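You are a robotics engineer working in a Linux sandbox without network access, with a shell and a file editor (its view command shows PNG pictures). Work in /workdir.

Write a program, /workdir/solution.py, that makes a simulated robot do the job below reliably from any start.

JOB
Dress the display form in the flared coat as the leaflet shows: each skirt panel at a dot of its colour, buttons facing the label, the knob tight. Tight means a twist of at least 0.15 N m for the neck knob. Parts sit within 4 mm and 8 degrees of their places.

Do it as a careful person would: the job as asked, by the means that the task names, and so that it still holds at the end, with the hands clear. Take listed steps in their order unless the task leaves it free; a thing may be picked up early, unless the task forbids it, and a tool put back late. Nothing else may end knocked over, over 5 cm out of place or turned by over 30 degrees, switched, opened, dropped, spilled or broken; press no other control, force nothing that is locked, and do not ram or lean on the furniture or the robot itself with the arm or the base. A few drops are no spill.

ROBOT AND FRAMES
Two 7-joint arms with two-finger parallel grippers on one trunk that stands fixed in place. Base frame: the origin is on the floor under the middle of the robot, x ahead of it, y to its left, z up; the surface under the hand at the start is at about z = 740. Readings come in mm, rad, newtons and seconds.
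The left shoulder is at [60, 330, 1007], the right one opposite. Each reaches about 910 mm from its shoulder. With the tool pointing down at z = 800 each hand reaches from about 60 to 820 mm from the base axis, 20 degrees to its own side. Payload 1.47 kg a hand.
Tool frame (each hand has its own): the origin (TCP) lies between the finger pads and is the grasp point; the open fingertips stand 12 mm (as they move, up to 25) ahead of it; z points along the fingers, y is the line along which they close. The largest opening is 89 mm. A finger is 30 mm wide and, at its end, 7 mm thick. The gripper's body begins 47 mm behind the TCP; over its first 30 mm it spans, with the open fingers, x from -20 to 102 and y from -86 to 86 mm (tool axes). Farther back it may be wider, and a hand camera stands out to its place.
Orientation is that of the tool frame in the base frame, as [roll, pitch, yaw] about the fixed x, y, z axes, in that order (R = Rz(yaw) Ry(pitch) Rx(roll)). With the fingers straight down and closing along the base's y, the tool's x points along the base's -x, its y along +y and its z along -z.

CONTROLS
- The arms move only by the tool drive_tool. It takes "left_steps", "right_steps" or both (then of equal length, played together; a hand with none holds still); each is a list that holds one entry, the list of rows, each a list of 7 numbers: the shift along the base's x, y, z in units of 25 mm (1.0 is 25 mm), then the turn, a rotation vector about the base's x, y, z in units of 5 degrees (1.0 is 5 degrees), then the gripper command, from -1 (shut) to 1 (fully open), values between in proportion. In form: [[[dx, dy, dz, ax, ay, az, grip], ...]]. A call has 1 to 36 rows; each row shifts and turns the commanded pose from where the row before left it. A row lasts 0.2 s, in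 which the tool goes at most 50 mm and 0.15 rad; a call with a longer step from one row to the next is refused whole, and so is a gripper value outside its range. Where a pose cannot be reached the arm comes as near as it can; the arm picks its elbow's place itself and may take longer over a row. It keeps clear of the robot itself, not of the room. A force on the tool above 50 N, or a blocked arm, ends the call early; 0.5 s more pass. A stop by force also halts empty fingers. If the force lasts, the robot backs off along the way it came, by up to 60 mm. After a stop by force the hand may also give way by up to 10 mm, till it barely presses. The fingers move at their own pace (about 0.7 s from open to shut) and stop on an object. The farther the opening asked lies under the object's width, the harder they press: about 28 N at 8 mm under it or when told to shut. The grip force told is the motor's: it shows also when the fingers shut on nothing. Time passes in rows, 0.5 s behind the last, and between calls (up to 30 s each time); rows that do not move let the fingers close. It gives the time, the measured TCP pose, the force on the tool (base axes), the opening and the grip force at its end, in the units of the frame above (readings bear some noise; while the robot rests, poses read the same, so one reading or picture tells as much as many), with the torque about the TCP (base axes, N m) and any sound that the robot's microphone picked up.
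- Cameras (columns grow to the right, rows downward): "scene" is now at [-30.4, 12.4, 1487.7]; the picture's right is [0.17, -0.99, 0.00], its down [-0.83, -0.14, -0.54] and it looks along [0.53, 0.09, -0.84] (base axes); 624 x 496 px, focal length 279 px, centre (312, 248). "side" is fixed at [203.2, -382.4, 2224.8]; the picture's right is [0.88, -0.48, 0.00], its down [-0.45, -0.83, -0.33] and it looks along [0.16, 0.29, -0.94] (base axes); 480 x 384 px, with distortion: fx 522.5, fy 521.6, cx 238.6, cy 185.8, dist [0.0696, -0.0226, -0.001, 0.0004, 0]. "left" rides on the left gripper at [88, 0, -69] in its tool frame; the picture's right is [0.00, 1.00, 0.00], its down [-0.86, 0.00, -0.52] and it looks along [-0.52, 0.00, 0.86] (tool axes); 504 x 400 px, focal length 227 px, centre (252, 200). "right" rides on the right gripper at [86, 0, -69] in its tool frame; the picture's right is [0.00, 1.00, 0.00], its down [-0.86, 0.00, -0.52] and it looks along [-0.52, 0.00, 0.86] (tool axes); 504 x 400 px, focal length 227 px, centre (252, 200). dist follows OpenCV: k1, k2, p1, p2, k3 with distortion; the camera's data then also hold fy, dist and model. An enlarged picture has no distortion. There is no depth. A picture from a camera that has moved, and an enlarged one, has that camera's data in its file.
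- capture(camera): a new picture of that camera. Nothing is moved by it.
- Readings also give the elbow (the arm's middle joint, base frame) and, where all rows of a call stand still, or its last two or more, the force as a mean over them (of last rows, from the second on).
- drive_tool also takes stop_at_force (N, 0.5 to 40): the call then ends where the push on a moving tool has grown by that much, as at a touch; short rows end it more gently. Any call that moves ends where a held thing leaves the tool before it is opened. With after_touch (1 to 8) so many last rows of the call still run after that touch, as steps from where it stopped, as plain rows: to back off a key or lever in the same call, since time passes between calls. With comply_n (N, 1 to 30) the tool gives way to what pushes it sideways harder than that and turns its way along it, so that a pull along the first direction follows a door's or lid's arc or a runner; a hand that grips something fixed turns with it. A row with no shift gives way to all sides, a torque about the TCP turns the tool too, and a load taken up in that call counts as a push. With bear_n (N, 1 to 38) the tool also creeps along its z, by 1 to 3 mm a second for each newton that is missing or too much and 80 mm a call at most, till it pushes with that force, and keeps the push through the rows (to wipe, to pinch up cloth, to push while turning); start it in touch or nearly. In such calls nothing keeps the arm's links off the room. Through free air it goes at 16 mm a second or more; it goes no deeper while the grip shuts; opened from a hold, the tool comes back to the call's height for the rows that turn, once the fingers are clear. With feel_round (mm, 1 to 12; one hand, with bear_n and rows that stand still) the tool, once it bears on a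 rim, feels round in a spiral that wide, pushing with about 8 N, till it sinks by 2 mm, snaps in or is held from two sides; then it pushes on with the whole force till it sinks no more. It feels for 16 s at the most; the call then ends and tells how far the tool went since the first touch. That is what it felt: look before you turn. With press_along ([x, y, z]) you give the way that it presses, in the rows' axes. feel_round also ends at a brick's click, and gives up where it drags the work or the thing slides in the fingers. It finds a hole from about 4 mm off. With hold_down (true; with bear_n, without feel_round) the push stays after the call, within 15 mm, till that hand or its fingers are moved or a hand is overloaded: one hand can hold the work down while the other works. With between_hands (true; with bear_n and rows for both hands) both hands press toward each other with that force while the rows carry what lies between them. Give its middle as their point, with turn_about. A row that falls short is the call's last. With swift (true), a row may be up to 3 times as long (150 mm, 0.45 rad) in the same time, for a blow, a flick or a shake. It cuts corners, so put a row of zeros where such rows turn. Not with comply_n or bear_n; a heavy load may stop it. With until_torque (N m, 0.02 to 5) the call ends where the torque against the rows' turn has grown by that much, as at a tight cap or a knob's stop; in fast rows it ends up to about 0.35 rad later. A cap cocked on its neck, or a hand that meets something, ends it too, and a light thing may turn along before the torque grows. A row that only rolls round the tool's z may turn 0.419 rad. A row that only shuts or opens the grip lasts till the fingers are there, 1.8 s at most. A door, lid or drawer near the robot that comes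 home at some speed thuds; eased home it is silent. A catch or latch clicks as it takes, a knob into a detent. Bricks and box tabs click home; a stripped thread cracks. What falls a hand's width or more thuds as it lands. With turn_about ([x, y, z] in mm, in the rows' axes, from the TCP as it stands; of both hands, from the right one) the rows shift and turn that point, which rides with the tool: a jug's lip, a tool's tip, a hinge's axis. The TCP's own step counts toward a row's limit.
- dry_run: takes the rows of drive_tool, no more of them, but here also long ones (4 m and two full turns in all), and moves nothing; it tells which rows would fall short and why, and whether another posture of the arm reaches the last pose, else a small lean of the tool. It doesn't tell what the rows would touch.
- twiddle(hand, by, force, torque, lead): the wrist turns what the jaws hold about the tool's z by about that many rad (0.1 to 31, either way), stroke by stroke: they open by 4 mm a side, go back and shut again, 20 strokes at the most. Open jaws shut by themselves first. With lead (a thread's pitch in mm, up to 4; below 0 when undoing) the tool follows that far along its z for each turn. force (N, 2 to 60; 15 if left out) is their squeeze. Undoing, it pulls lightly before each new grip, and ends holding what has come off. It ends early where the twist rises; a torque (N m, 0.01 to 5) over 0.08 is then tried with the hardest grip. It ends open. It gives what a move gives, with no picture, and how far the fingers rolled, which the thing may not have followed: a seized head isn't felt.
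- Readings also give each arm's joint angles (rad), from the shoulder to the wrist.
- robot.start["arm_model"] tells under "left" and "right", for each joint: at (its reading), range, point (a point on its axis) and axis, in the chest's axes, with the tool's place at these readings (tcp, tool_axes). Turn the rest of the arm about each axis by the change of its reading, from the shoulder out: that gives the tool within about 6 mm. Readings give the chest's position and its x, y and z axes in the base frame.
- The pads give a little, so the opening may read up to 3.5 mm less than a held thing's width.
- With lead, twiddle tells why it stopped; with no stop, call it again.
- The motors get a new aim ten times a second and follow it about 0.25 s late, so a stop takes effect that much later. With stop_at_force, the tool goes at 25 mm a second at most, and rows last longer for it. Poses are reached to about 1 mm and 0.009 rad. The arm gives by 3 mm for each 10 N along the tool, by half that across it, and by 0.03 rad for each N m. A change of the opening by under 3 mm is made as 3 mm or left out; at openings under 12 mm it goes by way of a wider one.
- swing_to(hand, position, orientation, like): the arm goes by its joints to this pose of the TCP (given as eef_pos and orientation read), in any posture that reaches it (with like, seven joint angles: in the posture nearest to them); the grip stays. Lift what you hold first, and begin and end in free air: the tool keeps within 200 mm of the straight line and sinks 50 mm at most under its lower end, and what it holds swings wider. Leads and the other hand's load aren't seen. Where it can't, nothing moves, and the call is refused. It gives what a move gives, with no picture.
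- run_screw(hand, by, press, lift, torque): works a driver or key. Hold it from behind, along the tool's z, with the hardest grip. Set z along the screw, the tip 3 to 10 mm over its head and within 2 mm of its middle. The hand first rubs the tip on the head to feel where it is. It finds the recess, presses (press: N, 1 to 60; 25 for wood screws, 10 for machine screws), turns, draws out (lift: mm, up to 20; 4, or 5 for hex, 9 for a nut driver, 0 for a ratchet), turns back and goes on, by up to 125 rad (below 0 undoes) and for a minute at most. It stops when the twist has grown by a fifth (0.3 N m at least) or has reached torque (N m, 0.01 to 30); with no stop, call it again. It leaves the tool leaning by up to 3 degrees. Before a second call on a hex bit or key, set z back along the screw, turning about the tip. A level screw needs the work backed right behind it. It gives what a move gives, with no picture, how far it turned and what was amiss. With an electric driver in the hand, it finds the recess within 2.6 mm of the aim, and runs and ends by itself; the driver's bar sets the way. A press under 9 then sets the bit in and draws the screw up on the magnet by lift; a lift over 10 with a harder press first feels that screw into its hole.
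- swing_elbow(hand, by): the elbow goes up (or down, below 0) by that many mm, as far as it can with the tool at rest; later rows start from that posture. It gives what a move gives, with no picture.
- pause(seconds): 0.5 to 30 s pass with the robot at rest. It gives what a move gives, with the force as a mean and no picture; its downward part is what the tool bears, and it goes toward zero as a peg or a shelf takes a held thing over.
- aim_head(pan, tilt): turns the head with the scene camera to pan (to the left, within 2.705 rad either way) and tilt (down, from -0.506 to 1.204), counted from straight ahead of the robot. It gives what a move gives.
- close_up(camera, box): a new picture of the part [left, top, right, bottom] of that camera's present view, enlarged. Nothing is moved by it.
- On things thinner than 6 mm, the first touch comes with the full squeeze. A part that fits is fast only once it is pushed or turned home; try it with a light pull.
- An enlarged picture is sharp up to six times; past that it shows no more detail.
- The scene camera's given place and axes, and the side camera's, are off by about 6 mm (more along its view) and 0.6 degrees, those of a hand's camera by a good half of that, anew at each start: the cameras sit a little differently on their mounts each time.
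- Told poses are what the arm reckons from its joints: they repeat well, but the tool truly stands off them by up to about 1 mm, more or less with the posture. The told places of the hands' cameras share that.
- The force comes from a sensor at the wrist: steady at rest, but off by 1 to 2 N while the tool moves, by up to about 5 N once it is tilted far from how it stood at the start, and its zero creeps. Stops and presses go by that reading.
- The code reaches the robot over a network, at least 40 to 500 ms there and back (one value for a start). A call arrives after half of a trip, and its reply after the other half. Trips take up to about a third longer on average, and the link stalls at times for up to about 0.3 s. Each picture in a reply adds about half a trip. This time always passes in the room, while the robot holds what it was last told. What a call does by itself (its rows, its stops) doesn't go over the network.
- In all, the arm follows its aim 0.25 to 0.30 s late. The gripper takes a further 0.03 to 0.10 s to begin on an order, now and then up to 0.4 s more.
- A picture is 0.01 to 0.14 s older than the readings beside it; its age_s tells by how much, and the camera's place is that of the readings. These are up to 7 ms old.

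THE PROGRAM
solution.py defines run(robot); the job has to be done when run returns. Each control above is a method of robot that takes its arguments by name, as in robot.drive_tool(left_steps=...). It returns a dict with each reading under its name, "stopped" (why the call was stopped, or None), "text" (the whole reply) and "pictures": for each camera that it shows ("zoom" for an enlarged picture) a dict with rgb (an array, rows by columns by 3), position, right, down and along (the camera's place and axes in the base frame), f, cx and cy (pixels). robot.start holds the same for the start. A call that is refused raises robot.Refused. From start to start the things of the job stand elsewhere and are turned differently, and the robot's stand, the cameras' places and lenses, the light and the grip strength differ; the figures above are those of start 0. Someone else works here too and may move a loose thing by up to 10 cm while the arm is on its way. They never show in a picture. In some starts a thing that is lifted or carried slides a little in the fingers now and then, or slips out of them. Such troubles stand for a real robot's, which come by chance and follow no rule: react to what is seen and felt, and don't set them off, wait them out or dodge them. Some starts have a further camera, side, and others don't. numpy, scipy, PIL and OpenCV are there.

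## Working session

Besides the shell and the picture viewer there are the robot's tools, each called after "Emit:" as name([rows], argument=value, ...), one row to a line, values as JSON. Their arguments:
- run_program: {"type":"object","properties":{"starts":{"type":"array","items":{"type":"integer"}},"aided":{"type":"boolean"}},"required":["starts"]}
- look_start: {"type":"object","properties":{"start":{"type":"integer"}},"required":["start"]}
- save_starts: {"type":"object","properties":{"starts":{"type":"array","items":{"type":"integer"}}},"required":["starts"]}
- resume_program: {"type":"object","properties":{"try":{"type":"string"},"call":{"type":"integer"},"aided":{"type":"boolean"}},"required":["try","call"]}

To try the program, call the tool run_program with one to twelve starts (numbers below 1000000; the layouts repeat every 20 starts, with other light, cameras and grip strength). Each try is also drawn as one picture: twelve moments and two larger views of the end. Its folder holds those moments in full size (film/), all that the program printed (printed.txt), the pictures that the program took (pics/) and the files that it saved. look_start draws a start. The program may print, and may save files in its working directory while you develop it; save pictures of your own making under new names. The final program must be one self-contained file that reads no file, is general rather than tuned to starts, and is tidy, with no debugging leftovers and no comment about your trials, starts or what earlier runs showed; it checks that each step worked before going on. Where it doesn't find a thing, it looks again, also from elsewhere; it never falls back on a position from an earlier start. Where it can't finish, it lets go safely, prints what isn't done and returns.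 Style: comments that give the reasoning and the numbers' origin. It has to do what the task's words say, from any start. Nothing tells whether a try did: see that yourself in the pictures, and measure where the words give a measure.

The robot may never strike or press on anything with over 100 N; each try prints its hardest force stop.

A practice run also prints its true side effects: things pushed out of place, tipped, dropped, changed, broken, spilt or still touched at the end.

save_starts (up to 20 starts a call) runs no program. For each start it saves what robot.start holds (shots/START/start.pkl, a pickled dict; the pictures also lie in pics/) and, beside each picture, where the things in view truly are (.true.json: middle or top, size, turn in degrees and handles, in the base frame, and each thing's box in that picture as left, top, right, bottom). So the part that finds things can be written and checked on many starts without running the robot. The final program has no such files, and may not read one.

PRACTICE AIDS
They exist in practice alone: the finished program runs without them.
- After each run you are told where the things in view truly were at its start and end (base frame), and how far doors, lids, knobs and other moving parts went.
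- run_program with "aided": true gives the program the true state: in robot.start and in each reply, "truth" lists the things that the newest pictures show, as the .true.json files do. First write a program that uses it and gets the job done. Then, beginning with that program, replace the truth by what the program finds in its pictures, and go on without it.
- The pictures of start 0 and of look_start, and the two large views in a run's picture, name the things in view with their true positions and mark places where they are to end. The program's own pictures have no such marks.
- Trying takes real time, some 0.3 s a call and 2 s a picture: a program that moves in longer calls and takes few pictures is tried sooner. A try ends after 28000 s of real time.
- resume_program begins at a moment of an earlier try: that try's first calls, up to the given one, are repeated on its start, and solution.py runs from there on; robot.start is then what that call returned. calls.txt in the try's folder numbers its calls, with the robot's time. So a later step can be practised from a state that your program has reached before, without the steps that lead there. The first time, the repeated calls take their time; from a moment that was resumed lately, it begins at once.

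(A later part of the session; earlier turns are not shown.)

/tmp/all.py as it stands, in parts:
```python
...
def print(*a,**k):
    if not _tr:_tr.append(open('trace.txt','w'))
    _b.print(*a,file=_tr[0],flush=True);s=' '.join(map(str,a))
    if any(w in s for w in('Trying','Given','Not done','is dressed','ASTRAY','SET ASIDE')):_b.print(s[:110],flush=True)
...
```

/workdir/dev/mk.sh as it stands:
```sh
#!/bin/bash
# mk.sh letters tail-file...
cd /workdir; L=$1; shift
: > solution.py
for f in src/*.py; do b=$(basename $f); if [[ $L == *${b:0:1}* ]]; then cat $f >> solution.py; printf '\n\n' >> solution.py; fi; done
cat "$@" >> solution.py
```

```bash
cd /workdir && cat src/h_job.py
```

```text
# ---------------------------------------------------------------------------------------------
# The job
# ---------------------------------------------------------------------------------------------

KIT = {PANELS[RED]: 5, PANELS[PALE]: 5, BELT: 1, BODICE: 1, SLEEVE: 2, COLLAR: 1, DISC: 1, KNOB: 1}
# The leaflet's order. The coat is looked over after each stage, while its parts can still be set right.
STAGES = [(PANELS[RED],), tuple(PANELS.values()), (BELT, BODICE, SLEEVE), (SLEEVE, COLLAR, DISC, KNOB)]
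HANDY = 6.0         # a plan that costs more is weighed against turning the form or laying the thing elsewhere


def pin_seat(form, face):
    return Seat(form, turn(Z, face * FACE) @ shift(19.5, 0, WAIST))


class Job(Dresser):
    """What to do next, and what to do when it has not worked."""

    def __init__(self, robot):
        super().__init__(robot)
        self.home = None        # where the form is to stand
        self.offers = 0         # how often what is in the hand may still be offered to its seat
        self.meant = None       # where it was meant to go

    def grips(self, kind):
        """A grip that has failed is tried less readily."""
        return [grip._replace(cost=grip.cost + 1.5 * self.missed.count(id(grip.T))) for grip in GRIPS[kind]]

    def seats(self, kind):
        """Each part lies on the one before: 2 mm of tabs, 12 of belt, the bodice's 82.8 to the shoulders
        and 99.8 to the top of the neck, 8.9 of disc."""
        w = self.world
        if kind in PANELS.values():
            return [pin_seat(w.form, face) for face in w.faces[kind.main]]
        if kind is SLEEVE:
            return [Seat(w.of(BODICE)[0], turn(Z, side * np.pi / 2) @ shift(30, 0, 82.8)) for side in (1, -1)]
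        if kind is COLLAR:
            return [Seat(w.of(BODICE)[0], shift(z=82.8))]
        return [Seat(w.form, shift(z=WAIST + {BELT: 2, BODICE: 14, DISC: 113.8, KNOB: 122.7}[kind]))]

    def free(self, kind):
        """The seats for this kind that nothing sits in yet."""
        taken = [t.seat.T[:3, 3] for t in self.world.of(kind) if t.sits]
        return [seat for seat in self.seats(kind) if not any(np.allclose(seat.T[:3, 3], p) for p in taken)]

    def loose(self, kind):
        """Where each thing of this kind that is still to go on can be taken. One that hangs badly comes
        first, and so does one that has strayed, since it may lie on top of the others."""
        things = [t for t in self.world.of(kind) if not t.sits]
        return [self.sources(t) for t in [t for t in things if t.seat or t.strayed] or things]

    def better_turn(self, kind, cost):
        """A turn of the form after which the next panel costs clearly less than now, or None. Of those,
        the one that brings most open faces within easy reach, and if it can, the label back to the front."""
        w, form = self.world, self.world.form
        start, things, costs, options = form.T, w.things, {}, []
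        form.put(self.home)
        w.things = [t for t in things if t.carrier is not form]     # each face's cost, as if it were bare
        for panel in PANELS.values():
            planner, sources = Planner(w, panel), sum(self.loose(panel), [])
            faces = [self.targets(panel, [pin_seat(form, k)]) for k in range(10)]
            plans = [planner.transfer(sources or face, face, GRIPS[panel]) for face in faces]
            costs[panel] = [plan.cost if plan else 99 for plan in plans]
        form.put(start)
        w.things = things
        for k in range(10):
            now, then = ([costs[panel][(round(yaw_of(seat.T) / FACE) + k) % 10] for seat in self.free(panel)]
                         for panel in (kind, PANELS[PALE]))
            angle = wrap(yaw_of(self.home) + k * FACE - yaw_of(start))
            if abs(angle) > FACE / 2 and min(now) + 2 < cost:
                work = np.minimum(now, 10).sum() + 0.3 * np.minimum(then, 10).sum()
                options.append((work + 0.3 * abs(angle) + 4 * (k > 0), angle))
        return min(options)[1] if options else None

    def free_spots(self, kind):
        """Spots on the mat that are as clear of everything as can be had, and near the arms."""
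        w, chosen = self.world, []
        x, y = w.mat_half - kind.radius - 10
        spots = np.array([apply(w.mat, (u, v, 0)) for u in np.linspace(-x, x, 9) for v in np.linspace(-y, y, 25)])
        others = [t.distance for t in w.things if not any(map(t.rides, w.arms))]
        room = clearance(np.column_stack([spots + 12 * Z, np.full(len(spots), kind.radius)])[:, None], others)
        cost = np.hypot(spots[:, 0] - 430, 0.5 * (np.abs(spots[:, 1]) - 120)) + 6 * np.clip(40 - room, 0, None)
        for p in spots[np.argsort(cost)]:
            if len(chosen) < 4 and all(np.linalg.norm(p - c) > 110 for c in chosen):
                chosen.append(p)
        return chosen

    def places(self, thing):
        """Places to lay a thing down: the way up that it came in the kit, tilted so that it tips over, or
        else the way up that it lay. Each has a cost, which holds if no way is known from there to the seat."""
        kind, obstacles = thing.kind, self.world.obstacles(but=thing)[2:]
        rests, spots, lay = [(kind.rests[0], 14)], self.free_spots(kind), kind.lying(thing.rested)
        rests += [(lay, 25)] * (lay is not kind.rests[0])
        rests += [(T, 6 + i) for i, T in enumerate(kind.tips) if kind.lying(T) is not lay]
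        for rest, cost in rests:
            for p in spots:
                poses = [pose(p) @ turn(Z, a * DEG) @ rest for a in range(0, 360, 45)]
                hull = np.column_stack([kind.hull, np.zeros(len(kind.hull))])
                around = [Stop(U, [shift(z=45) @ U]) for U in poses if clearance(placed(hull, U), obstacles) > 10]
                for stops in [around] if kind.period == 0 else [[stop] for stop in around]:
                    yield stops, cost

    def relay(self, planner, thing, targets, first_leg):
        """The cheapest first leg to a place from which the thing can go to its seat, with the cost of both."""
        best = None
        for count, (stops, cost) in enumerate(self.places(thing)):
            if first := first_leg(stops):
                second = planner.transfer(stops, targets, GRIPS[thing.kind])
                cost = first.cost + 2 + (second.cost if second else cost)
                best = first._replace(cost=cost) if best is None or cost < best.cost else best
            if best and best.cost < HANDY + count / 8:
                break
        return best

    def fetch(self, kind):
        """Takes up the next thing. The one that is hardest to bring goes first, while it has most choice."""
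        planner, grips = Planner(self.world, kind), self.grips(kind)
        targets, loose = self.targets(kind, self.free(kind)), self.loose(kind)
        plans = [planner.transfer(sources, targets, grips) for sources in loose]
        if kind is SLEEVE and len(loose) == 2:      # each must leave the other a shoulder that it can get to
            pairs = ([planner.transfer(sources, [target], grips) for sources, target in zip(loose, order)]
                     for order in (targets, targets[::-1]))
            plans = min(pairs, key=lambda pair: sum(p.cost if p else 50 for p in pair))
        plans = [plan for plan in plans if plan]
        plan = max((p for p in plans if p.cost < HANDY), key=lambda p: p.cost, default=None)
        if plan is None:
            plan = min(plans, key=lambda p: p.cost, default=None)
            cost = plan.cost if plan else 50
            if kind in PANELS.values() and (angle := self.better_turn(kind, cost)) is not None:
                return self.move_form(angle, self.home[:3, 3])
            other = self.relay(planner, loose[0][0].thing, targets,
                               lambda stops: planner.transfer(loose[0], stops, grips))
            plan = other if other and other.cost < cost else plan
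        if plan is None:
            raise Astray(loose[0][0].thing)     # it may not lie as it seemed to
        self.offers, self.meant = 2 if plan.leave.stop.tag else 0, plan.leave.stop.T[:3, 3]
        thing = plan.take.stop.thing
        if kind is KNOB and thing.seat:
            if self.reach(plan.take):
                self.screw(plan.take, thing)
        elif self.clasp(plan.take):
            self.lift(plan.take)

    def deliver(self, thing):
        """Puts a held thing on the form or, if it cannot go there as it is held, lays it down."""
        w, arm, kind, planner = self.world, thing.carrier, thing.kind, Planner(self.world, thing.kind)
        self.check_hold(arm, thing)
        self.check_hold(arm, thing, self.views(arm, thing.corners))
        # A way that was just within reach for the grip as planned serves for a grip very like it.
        held, targets = self.grip._replace(T=inv(thing.T) @ arm.tool), self.targets(kind, self.free(kind))
        grips = [held, self.grip] if max(gap(held.T, self.grip.T) / np.array([4, 6 * DEG])) < 1 else [held]

        def delivery(stops):
            return next(filter(None, (planner.delivery(arm, grip, stops) for grip in grips)), None)

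        meant = [stop for stop in targets if np.linalg.norm(stop.T[:3, 3] - self.meant) < 5]
        station = self.offers and (delivery(meant) or delivery(targets))
        if not station:
            station = self.relay(planner, thing, targets, delivery)
            if station is None:
                raise Failed(f"there is no place to lay down the {kind.name}")
            return self.lay_down(station, thing)
        self.offers -= 1
        seat, slipped = station.stop.tag, False
        arm.swing(station.q_out, w.obstacles())
        try:
            if not self.insert(station, thing):
                return self.missed.append(id(self.grip.T))
        except Astray as trouble:
            if trouble.thing is not thing:
                raise
            slipped = True      # perhaps into its seat: the look that follows tells
            thing.put(seat.base.T @ seat.T, arm)
        thing.seat = seat
        if kind is KNOB and not slipped:
            self.screw(station, thing)
        else:
            self.release(station, thing, w.form)
            thing.sits = self.inspect(arm, thing) and kind is not KNOB

    # --- when something has gone wrong

    def held(self):
        return next((t for t in self.world.things if t.carrier in self.world.arms), None)

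    def back_off(self, arm):
        """Draws a hand that is close to something back along its fingers."""
        if arm.room(arm.q[None], self.world.obstacles())[0] < 15:
            arm.move(arm.tool @ shift(z=-50), speed=40, stop_at_force=10)

    def set_aside(self, thing):
        """Lowers what the hand holds onto a free spot till it touches, however it hangs, and lets go."""
        w, arm, kind = self.world, thing.carrier, thing.kind
        if not arm.holds:
            return
        obstacles, options = w.obstacles(), []
        for spot in self.free_spots(kind):
            for yaw in range(0, 360, 45):
                low = pose(spot + (tip(arm.width) + 2) * Z, axes(-Z, heading(yaw * DEG)))
                if clearance(placed(hand_balls(OPEN), shift(z=5) @ low), obstacles) > 0:
                    high = shift(z=2 * kind.radius + 15) @ low
                    options += [(cost, q, low) for q, cost in arm.best_postures(high, obstacles, arm.q)
                                if arm.follow(q, [low], obstacles, arm.other.q) is not None]
        if not options:
            raise Failed(f"there is no room to put down the {kind.name}")
        _, q, low = min(options, key=lambda o: o[0])
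        arm.swing(q, obstacles)
        arm.move(low, speed=15, stop_at_force=2.5)
        thing.put(thing.T)
        arm.load = np.zeros((0, 4))
        arm.grip(arm.width + 25)
        arm.move(shift(z=2 * kind.radius) @ arm.tool, speed=50)

    def find_again(self, thing):
        """Someone has moved a thing, or it has slipped from the hand, perhaps back to where it came from."""
        w, last = self.world, thing.T
        for arm in w.arms:
            if thing.carrier is arm:
                arm.load, last = np.zeros((0, 4)), thing.rested
                arm.grip(self.grip.opening)
                thing.put(thing.T)
        if thing is not w.form:
            w.things.remove(thing)
        for arm in w.arms:
            self.back_off(arm)
        if thing is w.form:
            return w.find_form_again(100)
        found = w.look_at(thing.kind, [last])
        if not found and thing.kind.stances and np.linalg.norm((thing.middle - w.form.middle)[:2]) < 190:
            found = w.look_at(thing.kind, w.leaning(thing.kind, thing.middle))
        if found:
            w.things.append(found)
        elif w.search([thing.kind], thing.middle):
            raise Failed(f"the {thing.kind.name} is not to be found again")
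        w.things[-1].strayed = gap(w.things[-1].T, last)[0] > 8

    def persist(self, step, done, tries):
        """Repeats a step till it is done, and makes good what goes wrong on the way."""
        failures = 0
        for _ in range(tries):
            try:
                if done():
                    return
                step()
            except Astray as trouble:
                print(f"Looking again: {trouble}.")
                self.find_again(trouble.thing)
            except (Failed, self.rig.robot.Refused) as trouble:
                print(f"Trying again: {trouble}.")
                failures += 1
                for arm in self.world.arms:
                    self.back_off(arm)
                if failures % 2 == 0 and (thing := self.held()):
                    self.set_aside(thing)
                    self.find_again(thing)
        if not done():
            raise Failed("it does not come right")

    # --- the whole

    def fill(self, kind):
        """Fills all the seats of one kind. Each part takes two steps; the rest is room for mishaps."""
        self.persist(lambda: self.deliver(self.held()) if self.held() else self.fetch(kind),
                     lambda: not self.free(kind), 12 + 5 * KIT[kind])

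    def working_place(self):
        """The knob is turned with the fingers straight down, and so an arm reaches 640 mm from its shoulder.
        A form that stands farther off is brought nearer, if it can be, by less than 5 cm."""
        w, start = self.world, self.world.form.T
        rim = np.column_stack([ring(100, -8), np.zeros(32)])
        others = [t.distance for t in w.things if t is not w.form]

        def cost(step):
            reach = min(np.linalg.norm((start[:3, 3] + step - arm.shoulder)[:2]) for arm in w.arms)
            room, way = clearance(placed(rim, pose(step) @ start), others), np.linalg.norm(step)
            return (max(0, reach - 605) + 20 * max(0, reach - 636) + 0.5 * way + 20 * (way > 0)
                    + 5 * max(0, way - 45) + 5 * max(0, 25 - room) + 1000 * (room < 3))

        return pose(min((d * heading(a * DEG) for d in range(0, 90, 3) for a in range(100, 261, 5)), key=cost)) @ start

    def look_round(self):
        """Surveys the table. If that fails, it begins afresh with the head turned another way."""
        for pan, tilt in ((0.0, 0.9), (0.2, 1.05)):
            try:
                return self.world.survey()
            except Failed as trouble:
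                print(f"Looking again: {trouble}.")
            self.finish()
            self.rig.call("aim_head", pan=pan, tilt=tilt)
            self.rig.call("capture", camera="scene")
            self.world = World(self.rig)
        self.world.survey()

    def work(self):
        """Dresses the form. If it has been turned for the skirt, it is turned back before the belt goes on."""
        self.look_round()
        w = self.world
        self.home = self.working_place()
        for kinds in STAGES:
            if kinds[0] in (PANELS[RED], BELT):
                self.persist(lambda: self.move_form(wrap(yaw_of(self.home) - yaw_of(w.form.T)), self.home[:3, 3]),
                             lambda: max(gap(w.form.T, self.home) / np.array([5, 3 * DEG])) < 1, 3)
            for _ in range(3):
                for kind in kinds:
                    self.fill(kind)
                try:
                    self.review(kinds)
                except Astray as trouble:
                    self.find_again(trouble.thing)
                if not any(map(self.free, kinds)):
                    break
            else:
                raise Failed("the parts do not stay in their places")

    def finish(self):
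        """Puts down what is still held and takes the hands clear."""
        if thing := self.held():
            self.set_aside(thing)
        for arm in self.world.arms:
            self.back_off(arm)
            self.world.park(arm)


def run(robot):
    job = Job(robot)
    for part in (job.work, job.finish):
        try:
            part()
        except Exception as trouble:    # whatever has stopped the work, the hands still let go and go clear
            print(f"Given up: {trouble}.")
    counts = {kind.name: count - sum(t.sits for t in job.world.of(kind)) for kind, count in KIT.items()}
    left = ", ".join(f"{count} x {name}" for name, count in counts.items() if count)
    print(f"Not done: {left}." if left else "The form is dressed and the knob is tight.")
```

```bash
cd /workdir && dev/mk.sh abcdefgh /dev/null && python3 - <<'E'
s=open('solution.py').read().rstrip('\n')+'\n'
open('solution.py','w').write(s)
open('final_v2.py','w').write(s)
import ast;ast.parse(s);print(len(s.splitlines()))
E
diff final_v1.py solution.py | wc -l; grep -n "open(\|truth\|pickle\|import " solution.py
```

```text
2558
35
11:from collections import namedtuple
12:from contextlib import suppress
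14:import cv2
15:import numpy as np
16:from scipy.spatial.transform import Rotation
```

Emit:
run_program(starts=[178,179,181,183,186,188,189,193,194,195,185,187])

```text
start 178: the program ran to its end; ended at 1256 s after 599 calls; force stops 0; side effects: none; picture: runs/038_start178/film.png
truly, at the start (base frame, mm): skirt panel middle [308.0, 273.0, 755.0], turned 180.0 degrees; skirt panel middle [374.0, 273.0, 755.0], turned 180.0 degrees; skirt panel middle [440.0, 273.0, 755.0], turned 180.0 degrees; skirt panel middle [506.0, 273.0, 755.0], turned 180.0 degrees; skirt panel middle [572.0, 273.0, 755.0], turned 180.0 degrees; skirt panel middle [308.0, -153.0, 755.0], turned 0.0 degrees; skirt panel middle [374.0, -153.0, 755.0], turned 0.0 degrees; skirt panel middle [440.0, -153.0, 755.0], turned 0.0 degrees; skirt panel middle [506.0, -153.0, 755.0], turned 0.0 degrees; skirt panel middle [572.0, -153.0, 755.0], turned 0.0 degrees; coat sleeve middle [520.0, 457.0, 816.0], turned 90.0 degrees; coat sleeve middle [520.0, 393.0, 816.0], turned -90.0 degrees; waist belt middle [377.0, -369.0, 755.0], turned 164.0 degrees; coat bodice middle [439.0, 425.0, 799.0], turned -123.0 degrees; stand collar middle [279.0, -336.0, 755.0], turned 50.0 degrees; neck disc middle [495.0, -300.0, 753.0], turned -90.0 degrees
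truly, at the end (base frame, mm): skirt panel middle [502.0, 30.0, 830.0], turned 54.0 degrees; skirt panel middle [443.0, 111.0, 830.0], turned -162.0 degrees; skirt panel middle [502.0, 92.0, 830.0], turned 126.0 degrees; skirt panel middle [442.0, 11.0, 830.0], turned -18.0 degrees; skirt panel middle [406.0, 61.0, 830.0], turned -90.0 degrees; skirt panel middle [417.0, 29.0, 830.0], turned -54.0 degrees; skirt panel middle [475.0, 111.0, 830.0], turned 162.0 degrees; skirt panel middle [475.0, 10.0, 830.0], turned 18.0 degrees; skirt panel middle [416.0, 92.0, 830.0], turned -126.0 degrees; skirt panel middle [512.0, 60.0, 830.0], turned 90.0 degrees; coat sleeve middle [461.0, 110.0, 941.0], turned 89.0 degrees; coat sleeve middle [459.0, 11.0, 941.0], turned -91.0 degrees; waist belt middle [460.0, 61.0, 898.0], turned 142.0 degrees; coat bodice middle [459.0, 61.0, 954.0], turned -91.0 degrees; stand collar middle [460.0, 60.0, 993.0], turned 75.0 degrees; neck disc middle [460.0, 61.0, 1008.0], turned -36.0 degrees
The form is dressed and the knob is tight.

start 179: the program ran to its end; ended at 1363 s after 652 calls; force stops 0; side effects: none; picture: runs/038_start179/film.png
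truly, at the start (base frame, mm): skirt panel middle [408.0, 223.0, 755.0], turned 180.0 degrees; skirt panel middle [474.0, 223.0, 755.0], turned 180.0 degrees; skirt panel middle [540.0, 223.0, 755.0], turned 180.0 degrees; skirt panel middle [606.0, 223.0, 755.0], turned 180.0 degrees; skirt panel middle [672.0, 223.0, 755.0], turned 180.0 degrees; skirt panel middle [408.0, -203.0, 755.0], turned 0.0 degrees; skirt panel middle [474.0, -203.0, 755.0], turned 0.0 degrees; skirt panel middle [540.0, -203.0, 755.0], turned 0.0 degrees; skirt panel middle [606.0, -203.0, 755.0], turned 0.0 degrees; skirt panel middle [672.0, -203.0, 755.0], turned 0.0 degrees; coat sleeve middle [620.0, 407.0, 816.0], turned 90.0 degrees; coat sleeve middle [620.0, 343.0, 816.0], turned -90.0 degrees; waist belt middle [679.0, -427.0, 755.0], turned -172.0 degrees; coat bodice middle [390.0, 427.0, 799.0], turned -50.0 degrees; stand collar middle [475.0, -419.0, 755.0], turned -151.0 degrees; neck disc middle [550.0, -413.0, 753.0], turned 144.0 degrees
truly, at the end (base frame, mm): skirt panel middle [509.0, 10.0, 830.0], turned -90.0 degrees; skirt panel middle [604.0, -21.0, 830.0], turned 54.0 degrees; skirt panel middle [546.0, -40.0, 830.0], turned -18.0 degrees; skirt panel middle [604.0, 41.0, 830.0], turned 126.0 degrees; skirt panel middle [544.0, 59.0, 830.0], turned -162.0 degrees; skirt panel middle [578.0, -40.0, 830.0], turned 18.0 degrees; skirt panel middle [614.0, 10.0, 830.0], turned 90.0 degrees; skirt panel middle [577.0, 60.0, 830.0], turned 162.0 degrees; skirt panel middle [519.0, -21.0, 830.0], turned -54.0 degrees; skirt panel middle [519.0, 40.0, 830.0], turned -126.0 degrees; coat sleeve middle [560.0, 59.0, 941.0], turned 90.0 degrees; coat sleeve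 middle [561.0, -40.0, 941.0], turned -90.0 degrees; waist belt middle [561.0, 10.0, 898.0], turned -82.0 degrees; coat bodice middle [561.0, 10.0, 954.0], turned -90.0 degrees; stand collar middle [561.0, 11.0, 993.0], turned -91.0 degrees; neck disc middle [561.0, 10.0, 1008.0], turned -155.0 degrees
The form is dressed and the knob is tight.

start 181: the program ran to its end; ended at 1354 s after 673 calls; force stops 0; side effects: none; picture: runs/038_start181/film.png
truly, at the start (base frame, mm): skirt panel middle [508.0, 373.0, 755.0], turned 180.0 degrees; skirt panel middle [574.0, 373.0, 755.0], turned 180.0 degrees; skirt panel middle [640.0, 373.0, 755.0], turned 180.0 degrees; skirt panel middle [706.0, 373.0, 755.0], turned 180.0 degrees; skirt panel middle [772.0, 373.0, 755.0], turned 180.0 degrees; skirt panel middle [508.0, -53.0, 755.0], turned 0.0 degrees; skirt panel middle [574.0, -53.0, 755.0], turned 0.0 degrees; skirt panel middle [640.0, -53.0, 755.0], turned 0.0 degrees; skirt panel middle [706.0, -53.0, 755.0], turned 0.0 degrees; skirt panel middle [772.0, -53.0, 755.0], turned 0.0 degrees; coat sleeve middle [720.0, 557.0, 816.0], turned 90.0 degrees; coat sleeve middle [720.0, 493.0, 816.0], turned -90.0 degrees; waist belt middle [483.0, -233.0, 755.0], turned -106.0 degrees; coat bodice middle [814.0, 567.0, 799.0], turned -150.0 degrees; stand collar middle [663.0, -267.0, 755.0], turned -10.0 degrees; neck disc middle [644.0, -207.0, 753.0], turned -115.0 degrees
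truly, at the end (base frame, mm): skirt panel middle [644.0, 108.0, 830.0], turned -18.0 degrees; skirt panel middle [703.0, 189.0, 830.0], turned 126.0 degrees; skirt panel middle [608.0, 159.0, 830.0], turned -90.0 degrees; skirt panel middle [703.0, 128.0, 830.0], turned 54.0 degrees; skirt panel middle [645.0, 209.0, 830.0], turned -162.0 degrees; skirt panel middle [677.0, 208.0, 830.0], turned 162.0 degrees; skirt panel middle [713.0, 158.0, 830.0], turned 90.0 degrees; skirt panel middle [618.0, 189.0, 830.0], turned -126.0 degrees; skirt panel middle [618.0, 128.0, 830.0], turned -54.0 degrees; skirt panel middle [676.0, 109.0, 830.0], turned 18.0 degrees; coat sleeve middle [661.0, 207.0, 941.0], turned 90.0 degrees; coat sleeve middle [660.0, 108.0, 941.0], turned -90.0 degrees; waist belt middle [661.0, 158.0, 898.0], turned -136.0 degrees; coat bodice middle [660.0, 158.0, 954.0], turned -90.0 degrees; stand collar middle [660.0, 157.0, 993.0], turned -43.0 degrees; neck disc middle [661.0, 158.0, 1008.0], turned -4.0 degrees
Looking again: the bodice has gone astray.
The form is dressed and the knob is tight.

start 183: the program ran to its end; ended at 1387 s after 645 calls; force stops 0; side effects: none; picture: runs/038_start183/film.png
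truly, at the start (base frame, mm): skirt panel middle [458.0, 273.0, 755.0], turned 180.0 degrees; skirt panel middle [524.0, 273.0, 755.0], turned 180.0 degrees; skirt panel middle [590.0, 273.0, 755.0], turned 180.0 degrees; skirt panel middle [656.0, 273.0, 755.0], turned 180.0 degrees; skirt panel middle [722.0, 273.0, 755.0], turned 180.0 degrees; skirt panel middle [458.0, -153.0, 755.0], turned 0.0 degrees; skirt panel middle [524.0, -153.0, 755.0], turned 0.0 degrees; skirt panel middle [590.0, -153.0, 755.0], turned 0.0 degrees; skirt panel middle [656.0, -153.0, 755.0], turned 0.0 degrees; skirt panel middle [722.0, -153.0, 755.0], turned 0.0 degrees; coat sleeve middle [670.0, 457.0, 816.0], turned 90.0 degrees; coat sleeve middle [670.0, 393.0, 816.0], turned -90.0 degrees; waist belt middle [721.0, -362.0, 755.0], turned -166.0 degrees; coat bodice middle [535.0, 574.0, 767.0], turned -40.0 degrees; stand collar middle [458.0, -331.0, 755.0], turned 104.0 degrees; neck disc middle [481.0, -386.0, 751.0], turned -91.0 degrees
truly, at the end (base frame, mm): skirt panel middle [653.0, 30.0, 830.0], turned 54.0 degrees; skirt panel middle [653.0, 91.0, 830.0], turned 126.0 degrees; skirt panel middle [595.0, 10.0, 830.0], turned -18.0 degrees; skirt panel middle [558.0, 60.0, 830.0], turned -90.0 degrees; skirt panel middle [594.0, 110.0, 830.0], turned -162.0 degrees; skirt panel middle [627.0, 10.0, 830.0], turned 18.0 degrees; skirt panel middle [627.0, 110.0, 830.0], turned 162.0 degrees; skirt panel middle [568.0, 29.0, 830.0], turned -54.0 degrees; skirt panel middle [663.0, 60.0, 830.0], turned 90.0 degrees; skirt panel middle [568.0, 90.0, 830.0], turned -126.0 degrees; coat sleeve middle [610.0, 109.0, 941.0], turned 91.0 degrees; coat sleeve middle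 [611.0, 11.0, 941.0], turned -89.0 degrees; waist belt middle [610.0, 60.0, 898.0], turned -101.0 degrees; coat bodice middle [610.0, 60.0, 954.0], turned -89.0 degrees; stand collar middle [610.0, 60.0, 993.0], turned 41.0 degrees; neck disc middle [611.0, 60.0, 1008.0], turned 23.0 degrees
The form is dressed and the knob is tight.

start 186: the program ran to its end; ended at 1399 s after 686 calls; force stops 0; side effects: none; picture: runs/038_start186/film.png
truly, at the start (base frame, mm): skirt panel middle [458.0, 273.0, 755.0], turned 180.0 degrees; skirt panel middle [524.0, 273.0, 755.0], turned 180.0 degrees; skirt panel middle [590.0, 273.0, 755.0], turned 180.0 degrees; skirt panel middle [656.0, 273.0, 755.0], turned 180.0 degrees; skirt panel middle [722.0, 273.0, 755.0], turned 180.0 degrees; skirt panel middle [458.0, -153.0, 755.0], turned 0.0 degrees; skirt panel middle [524.0, -153.0, 755.0], turned 0.0 degrees; skirt panel middle [590.0, -153.0, 755.0], turned 0.0 degrees; skirt panel middle [656.0, -153.0, 755.0], turned 0.0 degrees; skirt panel middle [722.0, -153.0, 755.0], turned 0.0 degrees; coat sleeve middle [670.0, 457.0, 816.0], turned 90.0 degrees; coat sleeve middle [670.0, 393.0, 816.0], turned -90.0 degrees; waist belt middle [450.0, -318.0, 755.0], turned -7.0 degrees; coat bodice middle [511.0, 583.0, 767.0], turned -158.0 degrees; stand collar middle [567.0, -330.0, 755.0], turned -147.0 degrees; neck disc middle [645.0, -300.0, 753.0], turned -90.0 degrees
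truly, at the end (base frame, mm): skirt panel middle [653.0, 29.0, 830.0], turned 54.0 degrees; skirt panel middle [654.0, 91.0, 830.0], turned 126.0 degrees; skirt panel middle [594.0, 10.0, 830.0], turned -18.0 degrees; skirt panel middle [559.0, 60.0, 830.0], turned -90.0 degrees; skirt panel middle [595.0, 110.0, 830.0], turned -162.0 degrees; skirt panel middle [664.0, 60.0, 830.0], turned 90.0 degrees; skirt panel middle [628.0, 110.0, 830.0], turned 162.0 degrees; skirt panel middle [569.0, 91.0, 830.0], turned -126.0 degrees; skirt panel middle [569.0, 29.0, 830.0], turned -54.0 degrees; skirt panel middle [627.0, 10.0, 830.0], turned 18.0 degrees; coat sleeve middle [611.0, 110.0, 941.0], turned 90.0 degrees; coat sleeve middle [611.0, 11.0, 941.0], turned -90.0 degrees; waist belt middle [611.0, 60.0, 898.0], turned -35.0 degrees; coat bodice middle [611.0, 61.0, 954.0], turned -90.0 degrees; stand collar middle [610.0, 61.0, 993.0], turned 150.0 degrees; neck disc middle [611.0, 61.0, 1008.0], turned -29.0 degrees
Looking again: the form has gone astray.
The form is dressed and the knob is tight.

start 188: the program ran to its end; ended at 1109 s after 573 calls; force stops 0; side effects: none; picture: runs/038_start188/film.png
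truly, at the start (base frame, mm): skirt panel middle [308.0, 173.0, 755.0], turned 180.0 degrees; skirt panel middle [374.0, 173.0, 755.0], turned 180.0 degrees; skirt panel middle [440.0, 173.0, 755.0], turned 180.0 degrees; skirt panel middle [506.0, 173.0, 755.0], turned 180.0 degrees; skirt panel middle [572.0, 173.0, 755.0], turned 180.0 degrees; skirt panel middle [308.0, -253.0, 755.0], turned 0.0 degrees; skirt panel middle [374.0, -253.0, 755.0], turned 0.0 degrees; skirt panel middle [440.0, -253.0, 755.0], turned 0.0 degrees; skirt panel middle [506.0, -253.0, 755.0], turned 0.0 degrees; skirt panel middle [572.0, -253.0, 755.0], turned 0.0 degrees; coat sleeve middle [520.0, 357.0, 816.0], turned 90.0 degrees; coat sleeve middle [520.0, 293.0, 816.0], turned -90.0 degrees; waist belt middle [349.0, -474.0, 755.0], turned 165.0 degrees; coat bodice middle [609.0, 300.0, 799.0], turned -165.0 degrees; stand collar middle [465.0, -397.0, 755.0], turned -134.0 degrees; neck disc middle [498.0, -467.0, 753.0], turned -78.0 degrees
truly, at the end (base frame, mm): skirt panel middle [502.0, -71.0, 830.0], turned 54.0 degrees; skirt panel middle [407.0, -40.0, 830.0], turned -90.0 degrees; skirt panel middle [503.0, -9.0, 830.0], turned 126.0 degrees; skirt panel middle [444.0, 10.0, 830.0], turned -162.0 degrees; skirt panel middle [444.0, -90.0, 830.0], turned -18.0 degrees; skirt panel middle [476.0, 9.0, 830.0], turned 162.0 degrees; skirt panel middle [416.0, -70.0, 830.0], turned -54.0 degrees; skirt panel middle [476.0, -90.0, 830.0], turned 18.0 degrees; skirt panel middle [417.0, -9.0, 830.0], turned -126.0 degrees; skirt panel middle [513.0, -40.0, 830.0], turned 90.0 degrees; coat sleeve middle [457.0, -89.0, 941.0], turned -93.0 degrees; coat sleeve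 middle [463.0, 9.0, 941.0], turned 87.0 degrees; waist belt middle [460.0, -40.0, 898.0], turned -164.0 degrees; coat bodice middle [460.0, -40.0, 954.0], turned -93.0 degrees; stand collar middle [460.0, -40.0, 993.0], turned -52.0 degrees; neck disc middle [460.0, -39.0, 1008.0], turned -31.0 degrees
The form is dressed and the knob is tight.

start 189: the program ran to its end; ended at 1867 s after 769 calls; force stops 0; side effects: none; picture: runs/038_start189/film.png
truly, at the start (base frame, mm): skirt panel middle [458.0, 273.0, 755.0], turned 180.0 degrees; skirt panel middle [524.0, 273.0, 755.0], turned 180.0 degrees; skirt panel middle [590.0, 273.0, 755.0], turned 180.0 degrees; skirt panel middle [656.0, 273.0, 755.0], turned 180.0 degrees; skirt panel middle [722.0, 273.0, 755.0], turned 180.0 degrees; skirt panel middle [458.0, -153.0, 755.0], turned 0.0 degrees; skirt panel middle [524.0, -153.0, 755.0], turned 0.0 degrees; skirt panel middle [590.0, -153.0, 755.0], turned 0.0 degrees; skirt panel middle [656.0, -153.0, 755.0], turned 0.0 degrees; skirt panel middle [722.0, -153.0, 755.0], turned 0.0 degrees; coat sleeve middle [670.0, 457.0, 816.0], turned 90.0 degrees; coat sleeve middle [670.0, 393.0, 816.0], turned -90.0 degrees; waist belt middle [756.0, -389.0, 752.0], turned -99.0 degrees; coat bodice middle [837.0, 369.0, 767.0], turned -99.0 degrees; stand collar middle [505.0, -385.0, 753.0], turned -98.0 degrees; neck disc middle [527.0, -305.0, 753.0], turned -50.0 degrees
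truly, at the end (base frame, mm): skirt panel middle [652.0, 92.0, 830.0], turned 126.0 degrees; skirt panel middle [653.0, 30.0, 830.0], turned 54.0 degrees; skirt panel middle [594.0, 10.0, 830.0], turned -18.0 degrees; skirt panel middle [557.0, 61.0, 830.0], turned -90.0 degrees; skirt panel middle [594.0, 111.0, 830.0], turned -162.0 degrees; skirt panel middle [662.0, 60.0, 830.0], turned 90.0 degrees; skirt panel middle [626.0, 111.0, 830.0], turned 162.0 degrees; skirt panel middle [567.0, 92.0, 830.0], turned -126.0 degrees; skirt panel middle [568.0, 29.0, 830.0], turned -54.0 degrees; skirt panel middle [626.0, 11.0, 830.0], turned 18.0 degrees; coat sleeve middle [609.0, 110.0, 941.0], turned 91.0 degrees; coat sleeve middle [611.0, 12.0, 941.0], turned -89.0 degrees; waist belt middle [612.0, 61.0, 898.0], turned -67.0 degrees; coat bodice middle [610.0, 61.0, 954.0], turned -89.0 degrees; stand collar middle [609.0, 61.0, 993.0], turned -5.0 degrees; neck disc middle [610.0, 61.0, 1008.0], turned -18.0 degrees
Looking again: the cream panel has gone astray.
Looking again: the form has gone astray.
Looking again: the knob has gone astray.
The form is dressed and the knob is tight.

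start 193: the program ran to its end; ended at 1321 s after 572 calls; force stops 0; side effects: none; picture: runs/038_start193/film.png
truly, at the start (base frame, mm): skirt panel middle [308.0, 173.0, 755.0], turned 180.0 degrees; skirt panel middle [374.0, 173.0, 755.0], turned 180.0 degrees; skirt panel middle [440.0, 173.0, 755.0], turned 180.0 degrees; skirt panel middle [506.0, 173.0, 755.0], turned 180.0 degrees; skirt panel middle [572.0, 173.0, 755.0], turned 180.0 degrees; skirt panel middle [308.0, -253.0, 755.0], turned 0.0 degrees; skirt panel middle [374.0, -253.0, 755.0], turned 0.0 degrees; skirt panel middle [440.0, -253.0, 755.0], turned 0.0 degrees; skirt panel middle [506.0, -253.0, 755.0], turned 0.0 degrees; skirt panel middle [572.0, -253.0, 755.0], turned 0.0 degrees; coat sleeve middle [520.0, 357.0, 816.0], turned 90.0 degrees; coat sleeve middle [520.0, 293.0, 816.0], turned -90.0 degrees; waist belt middle [356.0, -457.0, 755.0], turned 75.0 degrees; coat bodice middle [457.0, 489.0, 767.0], turned 175.0 degrees; stand collar middle [265.0, -463.0, 755.0], turned 114.0 degrees; neck disc middle [428.0, -447.0, 753.0], turned 171.0 degrees
truly, at the end (base frame, mm): skirt panel middle [407.0, -39.0, 830.0], turned -90.0 degrees; skirt panel middle [502.0, -9.0, 830.0], turned 126.0 degrees; skirt panel middle [444.0, 11.0, 830.0], turned -162.0 degrees; skirt panel middle [502.0, -71.0, 830.0], turned 54.0 degrees; skirt panel middle [444.0, -90.0, 830.0], turned -18.0 degrees; skirt panel middle [476.0, 10.0, 830.0], turned 162.0 degrees; skirt panel middle [417.0, -71.0, 830.0], turned -54.0 degrees; skirt panel middle [417.0, -8.0, 830.0], turned -126.0 degrees; skirt panel middle [476.0, -90.0, 830.0], turned 18.0 degrees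; skirt panel middle [512.0, -40.0, 830.0], turned 90.0 degrees; coat sleeve middle [461.0, 10.0, 941.0], turned 90.0 degrees; coat sleeve middle [460.0, -89.0, 941.0], turned -90.0 degrees; waist belt middle [461.0, -40.0, 898.0], turned 108.0 degrees; coat bodice middle [460.0, -40.0, 954.0], turned -90.0 degrees; stand collar middle [461.0, -40.0, 993.0], turned -39.0 degrees; neck disc middle [461.0, -40.0, 1008.0], turned -68.0 degrees
The form is dressed and the knob is tight.

start 194: the program ran to its end; ended at 1408 s after 665 calls; force stops 0; side effects: none; picture: runs/038_start194/film.png
truly, at the start (base frame, mm): skirt panel middle [408.0, 223.0, 755.0], turned 180.0 degrees; skirt panel middle [474.0, 223.0, 755.0], turned 180.0 degrees; skirt panel middle [540.0, 223.0, 755.0], turned 180.0 degrees; skirt panel middle [606.0, 223.0, 755.0], turned 180.0 degrees; skirt panel middle [672.0, 223.0, 755.0], turned 180.0 degrees; skirt panel middle [408.0, -203.0, 755.0], turned 0.0 degrees; skirt panel middle [474.0, -203.0, 755.0], turned 0.0 degrees; skirt panel middle [540.0, -203.0, 755.0], turned 0.0 degrees; skirt panel middle [606.0, -203.0, 755.0], turned 0.0 degrees; skirt panel middle [672.0, -203.0, 755.0], turned 0.0 degrees; coat sleeve middle [620.0, 407.0, 816.0], turned 90.0 degrees; coat sleeve middle [620.0, 343.0, 816.0], turned -90.0 degrees; waist belt middle [458.0, -369.0, 755.0], turned 61.0 degrees; coat bodice middle [706.0, 442.0, 799.0], turned 79.0 degrees; stand collar middle [379.0, -369.0, 755.0], turned -78.0 degrees; neck disc middle [650.0, -412.0, 753.0], turned 68.0 degrees
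truly, at the end (base frame, mm): skirt panel middle [601.0, 40.0, 830.0], turned 126.0 degrees; skirt panel middle [601.0, -22.0, 830.0], turned 54.0 degrees; skirt panel middle [543.0, -41.0, 830.0], turned -18.0 degrees; skirt panel middle [506.0, 9.0, 830.0], turned -90.0 degrees; skirt panel middle [542.0, 59.0, 830.0], turned -162.0 degrees; skirt panel middle [576.0, -41.0, 830.0], turned 18.0 degrees; skirt panel middle [611.0, 10.0, 830.0], turned 90.0 degrees; skirt panel middle [575.0, 59.0, 830.0], turned 162.0 degrees; skirt panel middle [517.0, -23.0, 830.0], turned -54.0 degrees; skirt panel middle [516.0, 39.0, 830.0], turned -126.0 degrees; coat sleeve middle [558.0, 58.0, 941.0], turned 90.0 degrees; coat sleeve middle [558.0, -41.0, 941.0], turned -90.0 degrees; waist belt middle [559.0, 9.0, 898.0], turned 64.0 degrees; coat bodice middle [558.0, 8.0, 954.0], turned -90.0 degrees; stand collar middle [558.0, 8.0, 993.0], turned -137.0 degrees; neck disc middle [558.0, 9.0, 1008.0], turned 96.0 degrees
Looking again: the bodice has gone astray.
The form is dressed and the knob is tight.

start 195: the program ran to its end; ended at 1645 s after 724 calls; force stops 0; side effects: none; picture: runs/038_start195/film.png
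truly, at the start (base frame, mm): skirt panel middle [408.0, 273.0, 755.0], turned 180.0 degrees; skirt panel middle [474.0, 273.0, 755.0], turned 180.0 degrees; skirt panel middle [540.0, 273.0, 755.0], turned 180.0 degrees; skirt panel middle [606.0, 273.0, 755.0], turned 180.0 degrees; skirt panel middle [672.0, 273.0, 755.0], turned 180.0 degrees; skirt panel middle [408.0, -153.0, 755.0], turned 0.0 degrees; skirt panel middle [474.0, -153.0, 755.0], turned 0.0 degrees; skirt panel middle [540.0, -153.0, 755.0], turned 0.0 degrees; skirt panel middle [606.0, -153.0, 755.0], turned 0.0 degrees; skirt panel middle [672.0, -153.0, 755.0], turned 0.0 degrees; coat sleeve middle [620.0, 457.0, 816.0], turned 90.0 degrees; coat sleeve middle [620.0, 393.0, 816.0], turned -90.0 degrees; waist belt middle [417.0, -348.0, 755.0], turned 16.0 degrees; coat bodice middle [792.0, 435.0, 767.0], turned 96.0 degrees; stand collar middle [675.0, -352.0, 755.0], turned 2.0 degrees; neck disc middle [617.0, -371.0, 753.0], turned 135.0 degrees
truly, at the end (base frame, mm): skirt panel middle [507.0, 60.0, 830.0], turned -90.0 degrees; skirt panel middle [544.0, 9.0, 830.0], turned -18.0 degrees; skirt panel middle [603.0, 90.0, 830.0], turned 126.0 degrees; skirt panel middle [603.0, 28.0, 830.0], turned 54.0 degrees; skirt panel middle [544.0, 109.0, 830.0], turned -162.0 degrees; skirt panel middle [517.0, 28.0, 830.0], turned -54.0 degrees; skirt panel middle [575.0, 9.0, 830.0], turned 18.0 degrees; skirt panel middle [577.0, 109.0, 830.0], turned 162.0 degrees; skirt panel middle [518.0, 90.0, 830.0], turned -126.0 degrees; skirt panel middle [613.0, 58.0, 830.0], turned 90.0 degrees; coat sleeve middle [559.0, 108.0, 941.0], turned 90.0 degrees; coat sleeve middle [560.0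, 9.0, 941.0], turned -90.0 degrees; waist belt middle [560.0, 59.0, 898.0], turned 18.0 degrees; coat bodice middle [559.0, 59.0, 954.0], turned -90.0 degrees; stand collar middle [560.0, 58.0, 993.0], turned 34.0 degrees; neck disc middle [560.0, 59.0, 1008.0], turned -160.0 degrees
Looking again: the bodice has gone astray.
The form is dressed and the knob is tight.

start 185: the program ran to its end; ended at 1756 s after 718 calls; force stops 0; side effects: none; picture: runs/038_start185/film.png
truly, at the start (base frame, mm): skirt panel middle [358.0, 273.0, 755.0], turned 180.0 degrees; skirt panel middle [424.0, 273.0, 755.0], turned 180.0 degrees; skirt panel middle [490.0, 273.0, 755.0], turned 180.0 degrees; skirt panel middle [556.0, 273.0, 755.0], turned 180.0 degrees; skirt panel middle [622.0, 273.0, 755.0], turned 180.0 degrees; skirt panel middle [358.0, -153.0, 755.0], turned 0.0 degrees; skirt panel middle [424.0, -153.0, 755.0], turned 0.0 degrees; skirt panel middle [490.0, -153.0, 755.0], turned 0.0 degrees; skirt panel middle [556.0, -153.0, 755.0], turned 0.0 degrees; skirt panel middle [622.0, -153.0, 755.0], turned 0.0 degrees; coat sleeve middle [570.0, 457.0, 816.0], turned 90.0 degrees; coat sleeve middle [570.0, 393.0, 816.0], turned -90.0 degrees; waist belt middle [320.0, -16.0, 755.0], turned 135.0 degrees; coat bodice middle [415.0, 542.0, 790.0], turned 107.0 degrees; stand collar middle [507.0, -297.0, 755.0], turned -64.0 degrees; neck disc middle [487.0, -385.0, 751.0], turned -158.0 degrees
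truly, at the end (base frame, mm): skirt panel middle [495.0, 110.0, 830.0], turned -163.0 degrees; skirt panel middle [458.0, 61.0, 830.0], turned -91.0 degrees; skirt panel middle [493.0, 10.0, 830.0], turned -19.0 degrees; skirt panel middle [552.0, 91.0, 830.0], turned 126.0 degrees; skirt panel middle [552.0, 28.0, 830.0], turned 53.0 degrees; skirt panel middle [467.0, 30.0, 830.0], turned -55.0 degrees; skirt panel middle [525.0, 9.0, 830.0], turned 17.0 degrees; skirt panel middle [563.0, 60.0, 830.0], turned 89.0 degrees; skirt panel middle [527.0, 110.0, 830.0], turned 161.0 degrees; skirt panel middle [468.0, 92.0, 830.0], turned -127.0 degrees; coat sleeve middle [511.0, 109.0, 941.0], turned 89.0 degrees; coat sleeve middle [509.0, 10.0, 941.0], turned -91.0 degrees; waist belt middle [511.0, 59.0, 898.0], turned 101.0 degrees; coat bodice middle [510.0, 60.0, 954.0], turned -91.0 degrees; stand collar middle [511.0, 60.0, 993.0], turned -12.0 degrees; neck disc middle [511.0, 60.0, 1008.0], turned -69.0 degrees
Trying again: the left arm's swing ended early: stopped (left hand): the held thing left the tool; the commanded pose is now the measured one.
Looking again: the bodice has gone astray.
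Looking again: the bodice has gone astray.
The form is dressed and the knob is tight.

start 187: the program ran to its end; ended at 1509 s after 625 calls; force stops 0; side effects: none; picture: runs/038_start187/film.png
truly, at the start (base frame, mm): skirt panel middle [308.0, 273.0, 755.0], turned 180.0 degrees; skirt panel middle [374.0, 273.0, 755.0], turned 180.0 degrees; skirt panel middle [440.0, 273.0, 755.0], turned 180.0 degrees; skirt panel middle [506.0, 273.0, 755.0], turned 180.0 degrees; skirt panel middle [572.0, 273.0, 755.0], turned 180.0 degrees; skirt panel middle [308.0, -153.0, 755.0], turned 0.0 degrees; skirt panel middle [374.0, -153.0, 755.0], turned 0.0 degrees; skirt panel middle [440.0, -153.0, 755.0], turned 0.0 degrees; skirt panel middle [506.0, -153.0, 755.0], turned 0.0 degrees; skirt panel middle [572.0, -153.0, 755.0], turned 0.0 degrees; coat sleeve middle [520.0, 457.0, 816.0], turned 90.0 degrees; coat sleeve middle [520.0, 393.0, 816.0], turned -90.0 degrees; waist belt middle [284.0, -331.0, 755.0], turned -40.0 degrees; coat bodice middle [407.0, 532.0, 794.0], turned -56.0 degrees; stand collar middle [361.0, -321.0, 755.0], turned -11.0 degrees; neck disc middle [464.0, -350.0, 753.0], turned 174.0 degrees
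truly, at the end (base frame, mm): skirt panel middle [503.0, 30.0, 830.0], turned 54.0 degrees; skirt panel middle [408.0, 61.0, 830.0], turned -90.0 degrees; skirt panel middle [503.0, 92.0, 830.0], turned 126.0 degrees; skirt panel middle [444.0, 11.0, 830.0], turned -18.0 degrees; skirt panel middle [445.0, 111.0, 830.0], turned -162.0 degrees; skirt panel middle [418.0, 30.0, 830.0], turned -54.0 degrees; skirt panel middle [477.0, 11.0, 830.0], turned 18.0 degrees; skirt panel middle [418.0, 92.0, 830.0], turned -126.0 degrees; skirt panel middle [513.0, 60.0, 830.0], turned 90.0 degrees; skirt panel middle [477.0, 111.0, 830.0], turned 162.0 degrees; coat sleeve middle [461.0, 110.0, 941.0], turned 89.0 degrees; coat sleeve middle [459.0, 11.0, 941.0], turned -91.0 degrees; waist belt middle [461.0, 61.0, 898.0], turned -38.0 degrees; coat bodice middle [460.0, 61.0, 954.0], turned -91.0 degrees; stand collar middle [460.0, 61.0, 993.0], turned 9.0 degrees; neck disc middle [460.0, 62.0, 1008.0], turned -126.0 degrees
Looking again: the collar has gone astray.
The form is dressed and the knob is tight.
```

```bash
cd /workdir && cat dev/mont.py; for d in runs/038_*; do echo $d $(ls $d/pics/*.png | wc -l) $(ls $d/pics/*.png | tail -4 | xargs -n1 basename); done; ls runs/038_start186; for d in runs/038_*; do echo $d; grep -n twiddle $d/calls.txt | cut -c1-260; done | head -60
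```

```text
import sys
from PIL import Image, ImageDraw
# mont.py out cols scale files...
out=sys.argv[1];c=int(sys.argv[2]);s=float(sys.argv[3]);fs=sys.argv[4:]
ims=[Image.open(f).convert('RGB') for f in fs]
ims=[i.resize((int(i.width*s),int(i.height*s)),Image.LANCZOS) for i in ims]
w=max(i.width for i in ims);h=max(i.height for i in ims)
W=Image.new('RGB',(w*c,h*((len(ims)+c-1)//c)))
for k,i in enumerate(ims):
    ImageDraw.Draw(i).text((3,3),fs[k].split('/')[-1],fill=(0,255,255))
    W.paste(i,((k%c)*w,(k//c)*h))
W.save(out)
runs/038_start178 234 637_zoom.png 643_zoom.png 648_zoom.png 651_zoom.png
runs/038_start179 243 689_zoom.png 695_zoom.png 700_zoom.png 703_zoom.png
runs/038_start181 253 713_zoom.png 716_zoom.png 721_zoom.png 724_zoom.png
runs/038_start183 249 685_zoom.png 688_zoom.png 693_zoom.png 696_zoom.png
runs/038_start185 266 761_zoom.png 767_zoom.png 772_zoom.png 775_zoom.png
runs/038_start186 262 726_zoom.png 729_zoom.png 734_zoom.png 737_zoom.png
runs/038_start187 247 668_zoom.png 674_zoom.png 679_zoom.png 682_zoom.png
runs/038_start188 234 606_zoom.png 612_zoom.png 617_zoom.png 621_zoom.png
runs/038_start189 287 817_zoom.png 819_zoom.png 824_zoom.png 827_zoom.png
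runs/038_start193 234 610_zoom.png 615_zoom.png 620_zoom.png 623_zoom.png
runs/038_start194 252 703_zoom.png 709_zoom.png 714_zoom.png 717_zoom.png
runs/038_start195 267 764_zoom.png 770_zoom.png 775_zoom.png 778_zoom.png
calls.txt
film
film.png
pics
printed.txt
solution.py
runs/038_start178
569:569 1135.3 s twiddle
573:573 1197.7 s twiddle
577:577 1224.8 s twiddle
runs/038_start179
620:620 1237.9 s twiddle
624:624 1300.5 s twiddle
628:628 1336.2 s twiddle
runs/038_start181
647:647 1222.3 s twiddle
651:651 1284.6 s twiddle
655:655 1332.6 s twiddle
runs/038_start183
620:620 1251.8 s twiddle
624:624 1314.2 s twiddle
628:628 1359.6 s twiddle
runs/038_start185
663:663 1307.7 s twiddle
667:667 1371.3 s twiddle
671:671 1434.0 s twiddle
675:675 1489.2 s twiddle
679:679 1559.4 s twiddle
683:683 1630.0 s twiddle
687:687 1698.4 s twiddle
691:691 1728.5 s twiddle
runs/038_start186
657:657 1260.3 s twiddle
661:661 1321.7 s twiddle
665:665 1376.1 s twiddle
runs/038_start187
596:596 1368.2 s twiddle
600:600 1431.2 s twiddle
604:604 1471.0 s twiddle
runs/038_start188
540:540 988.4 s twiddle
543:543 1051.5 s twiddle
546:546 1078.1 s twiddle
runs/038_start189
743:743 1727.5 s twiddle
747:747 1791.3 s twiddle
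751:751 1838.0 s twiddle
runs/038_start193
542:542 1197.6 s twiddle
545:545 1259.9 s twiddle
548:548 1287.3 s twiddle
runs/038_start194
634:634 1263.7 s twiddle
638:638 1326.2 s twiddle
642:642 1381.1 s twiddle
runs/038_start195
693:693 1507.8 s twiddle
697:697 1570.7 s twiddle
701:701 1614.9 s twiddle
```

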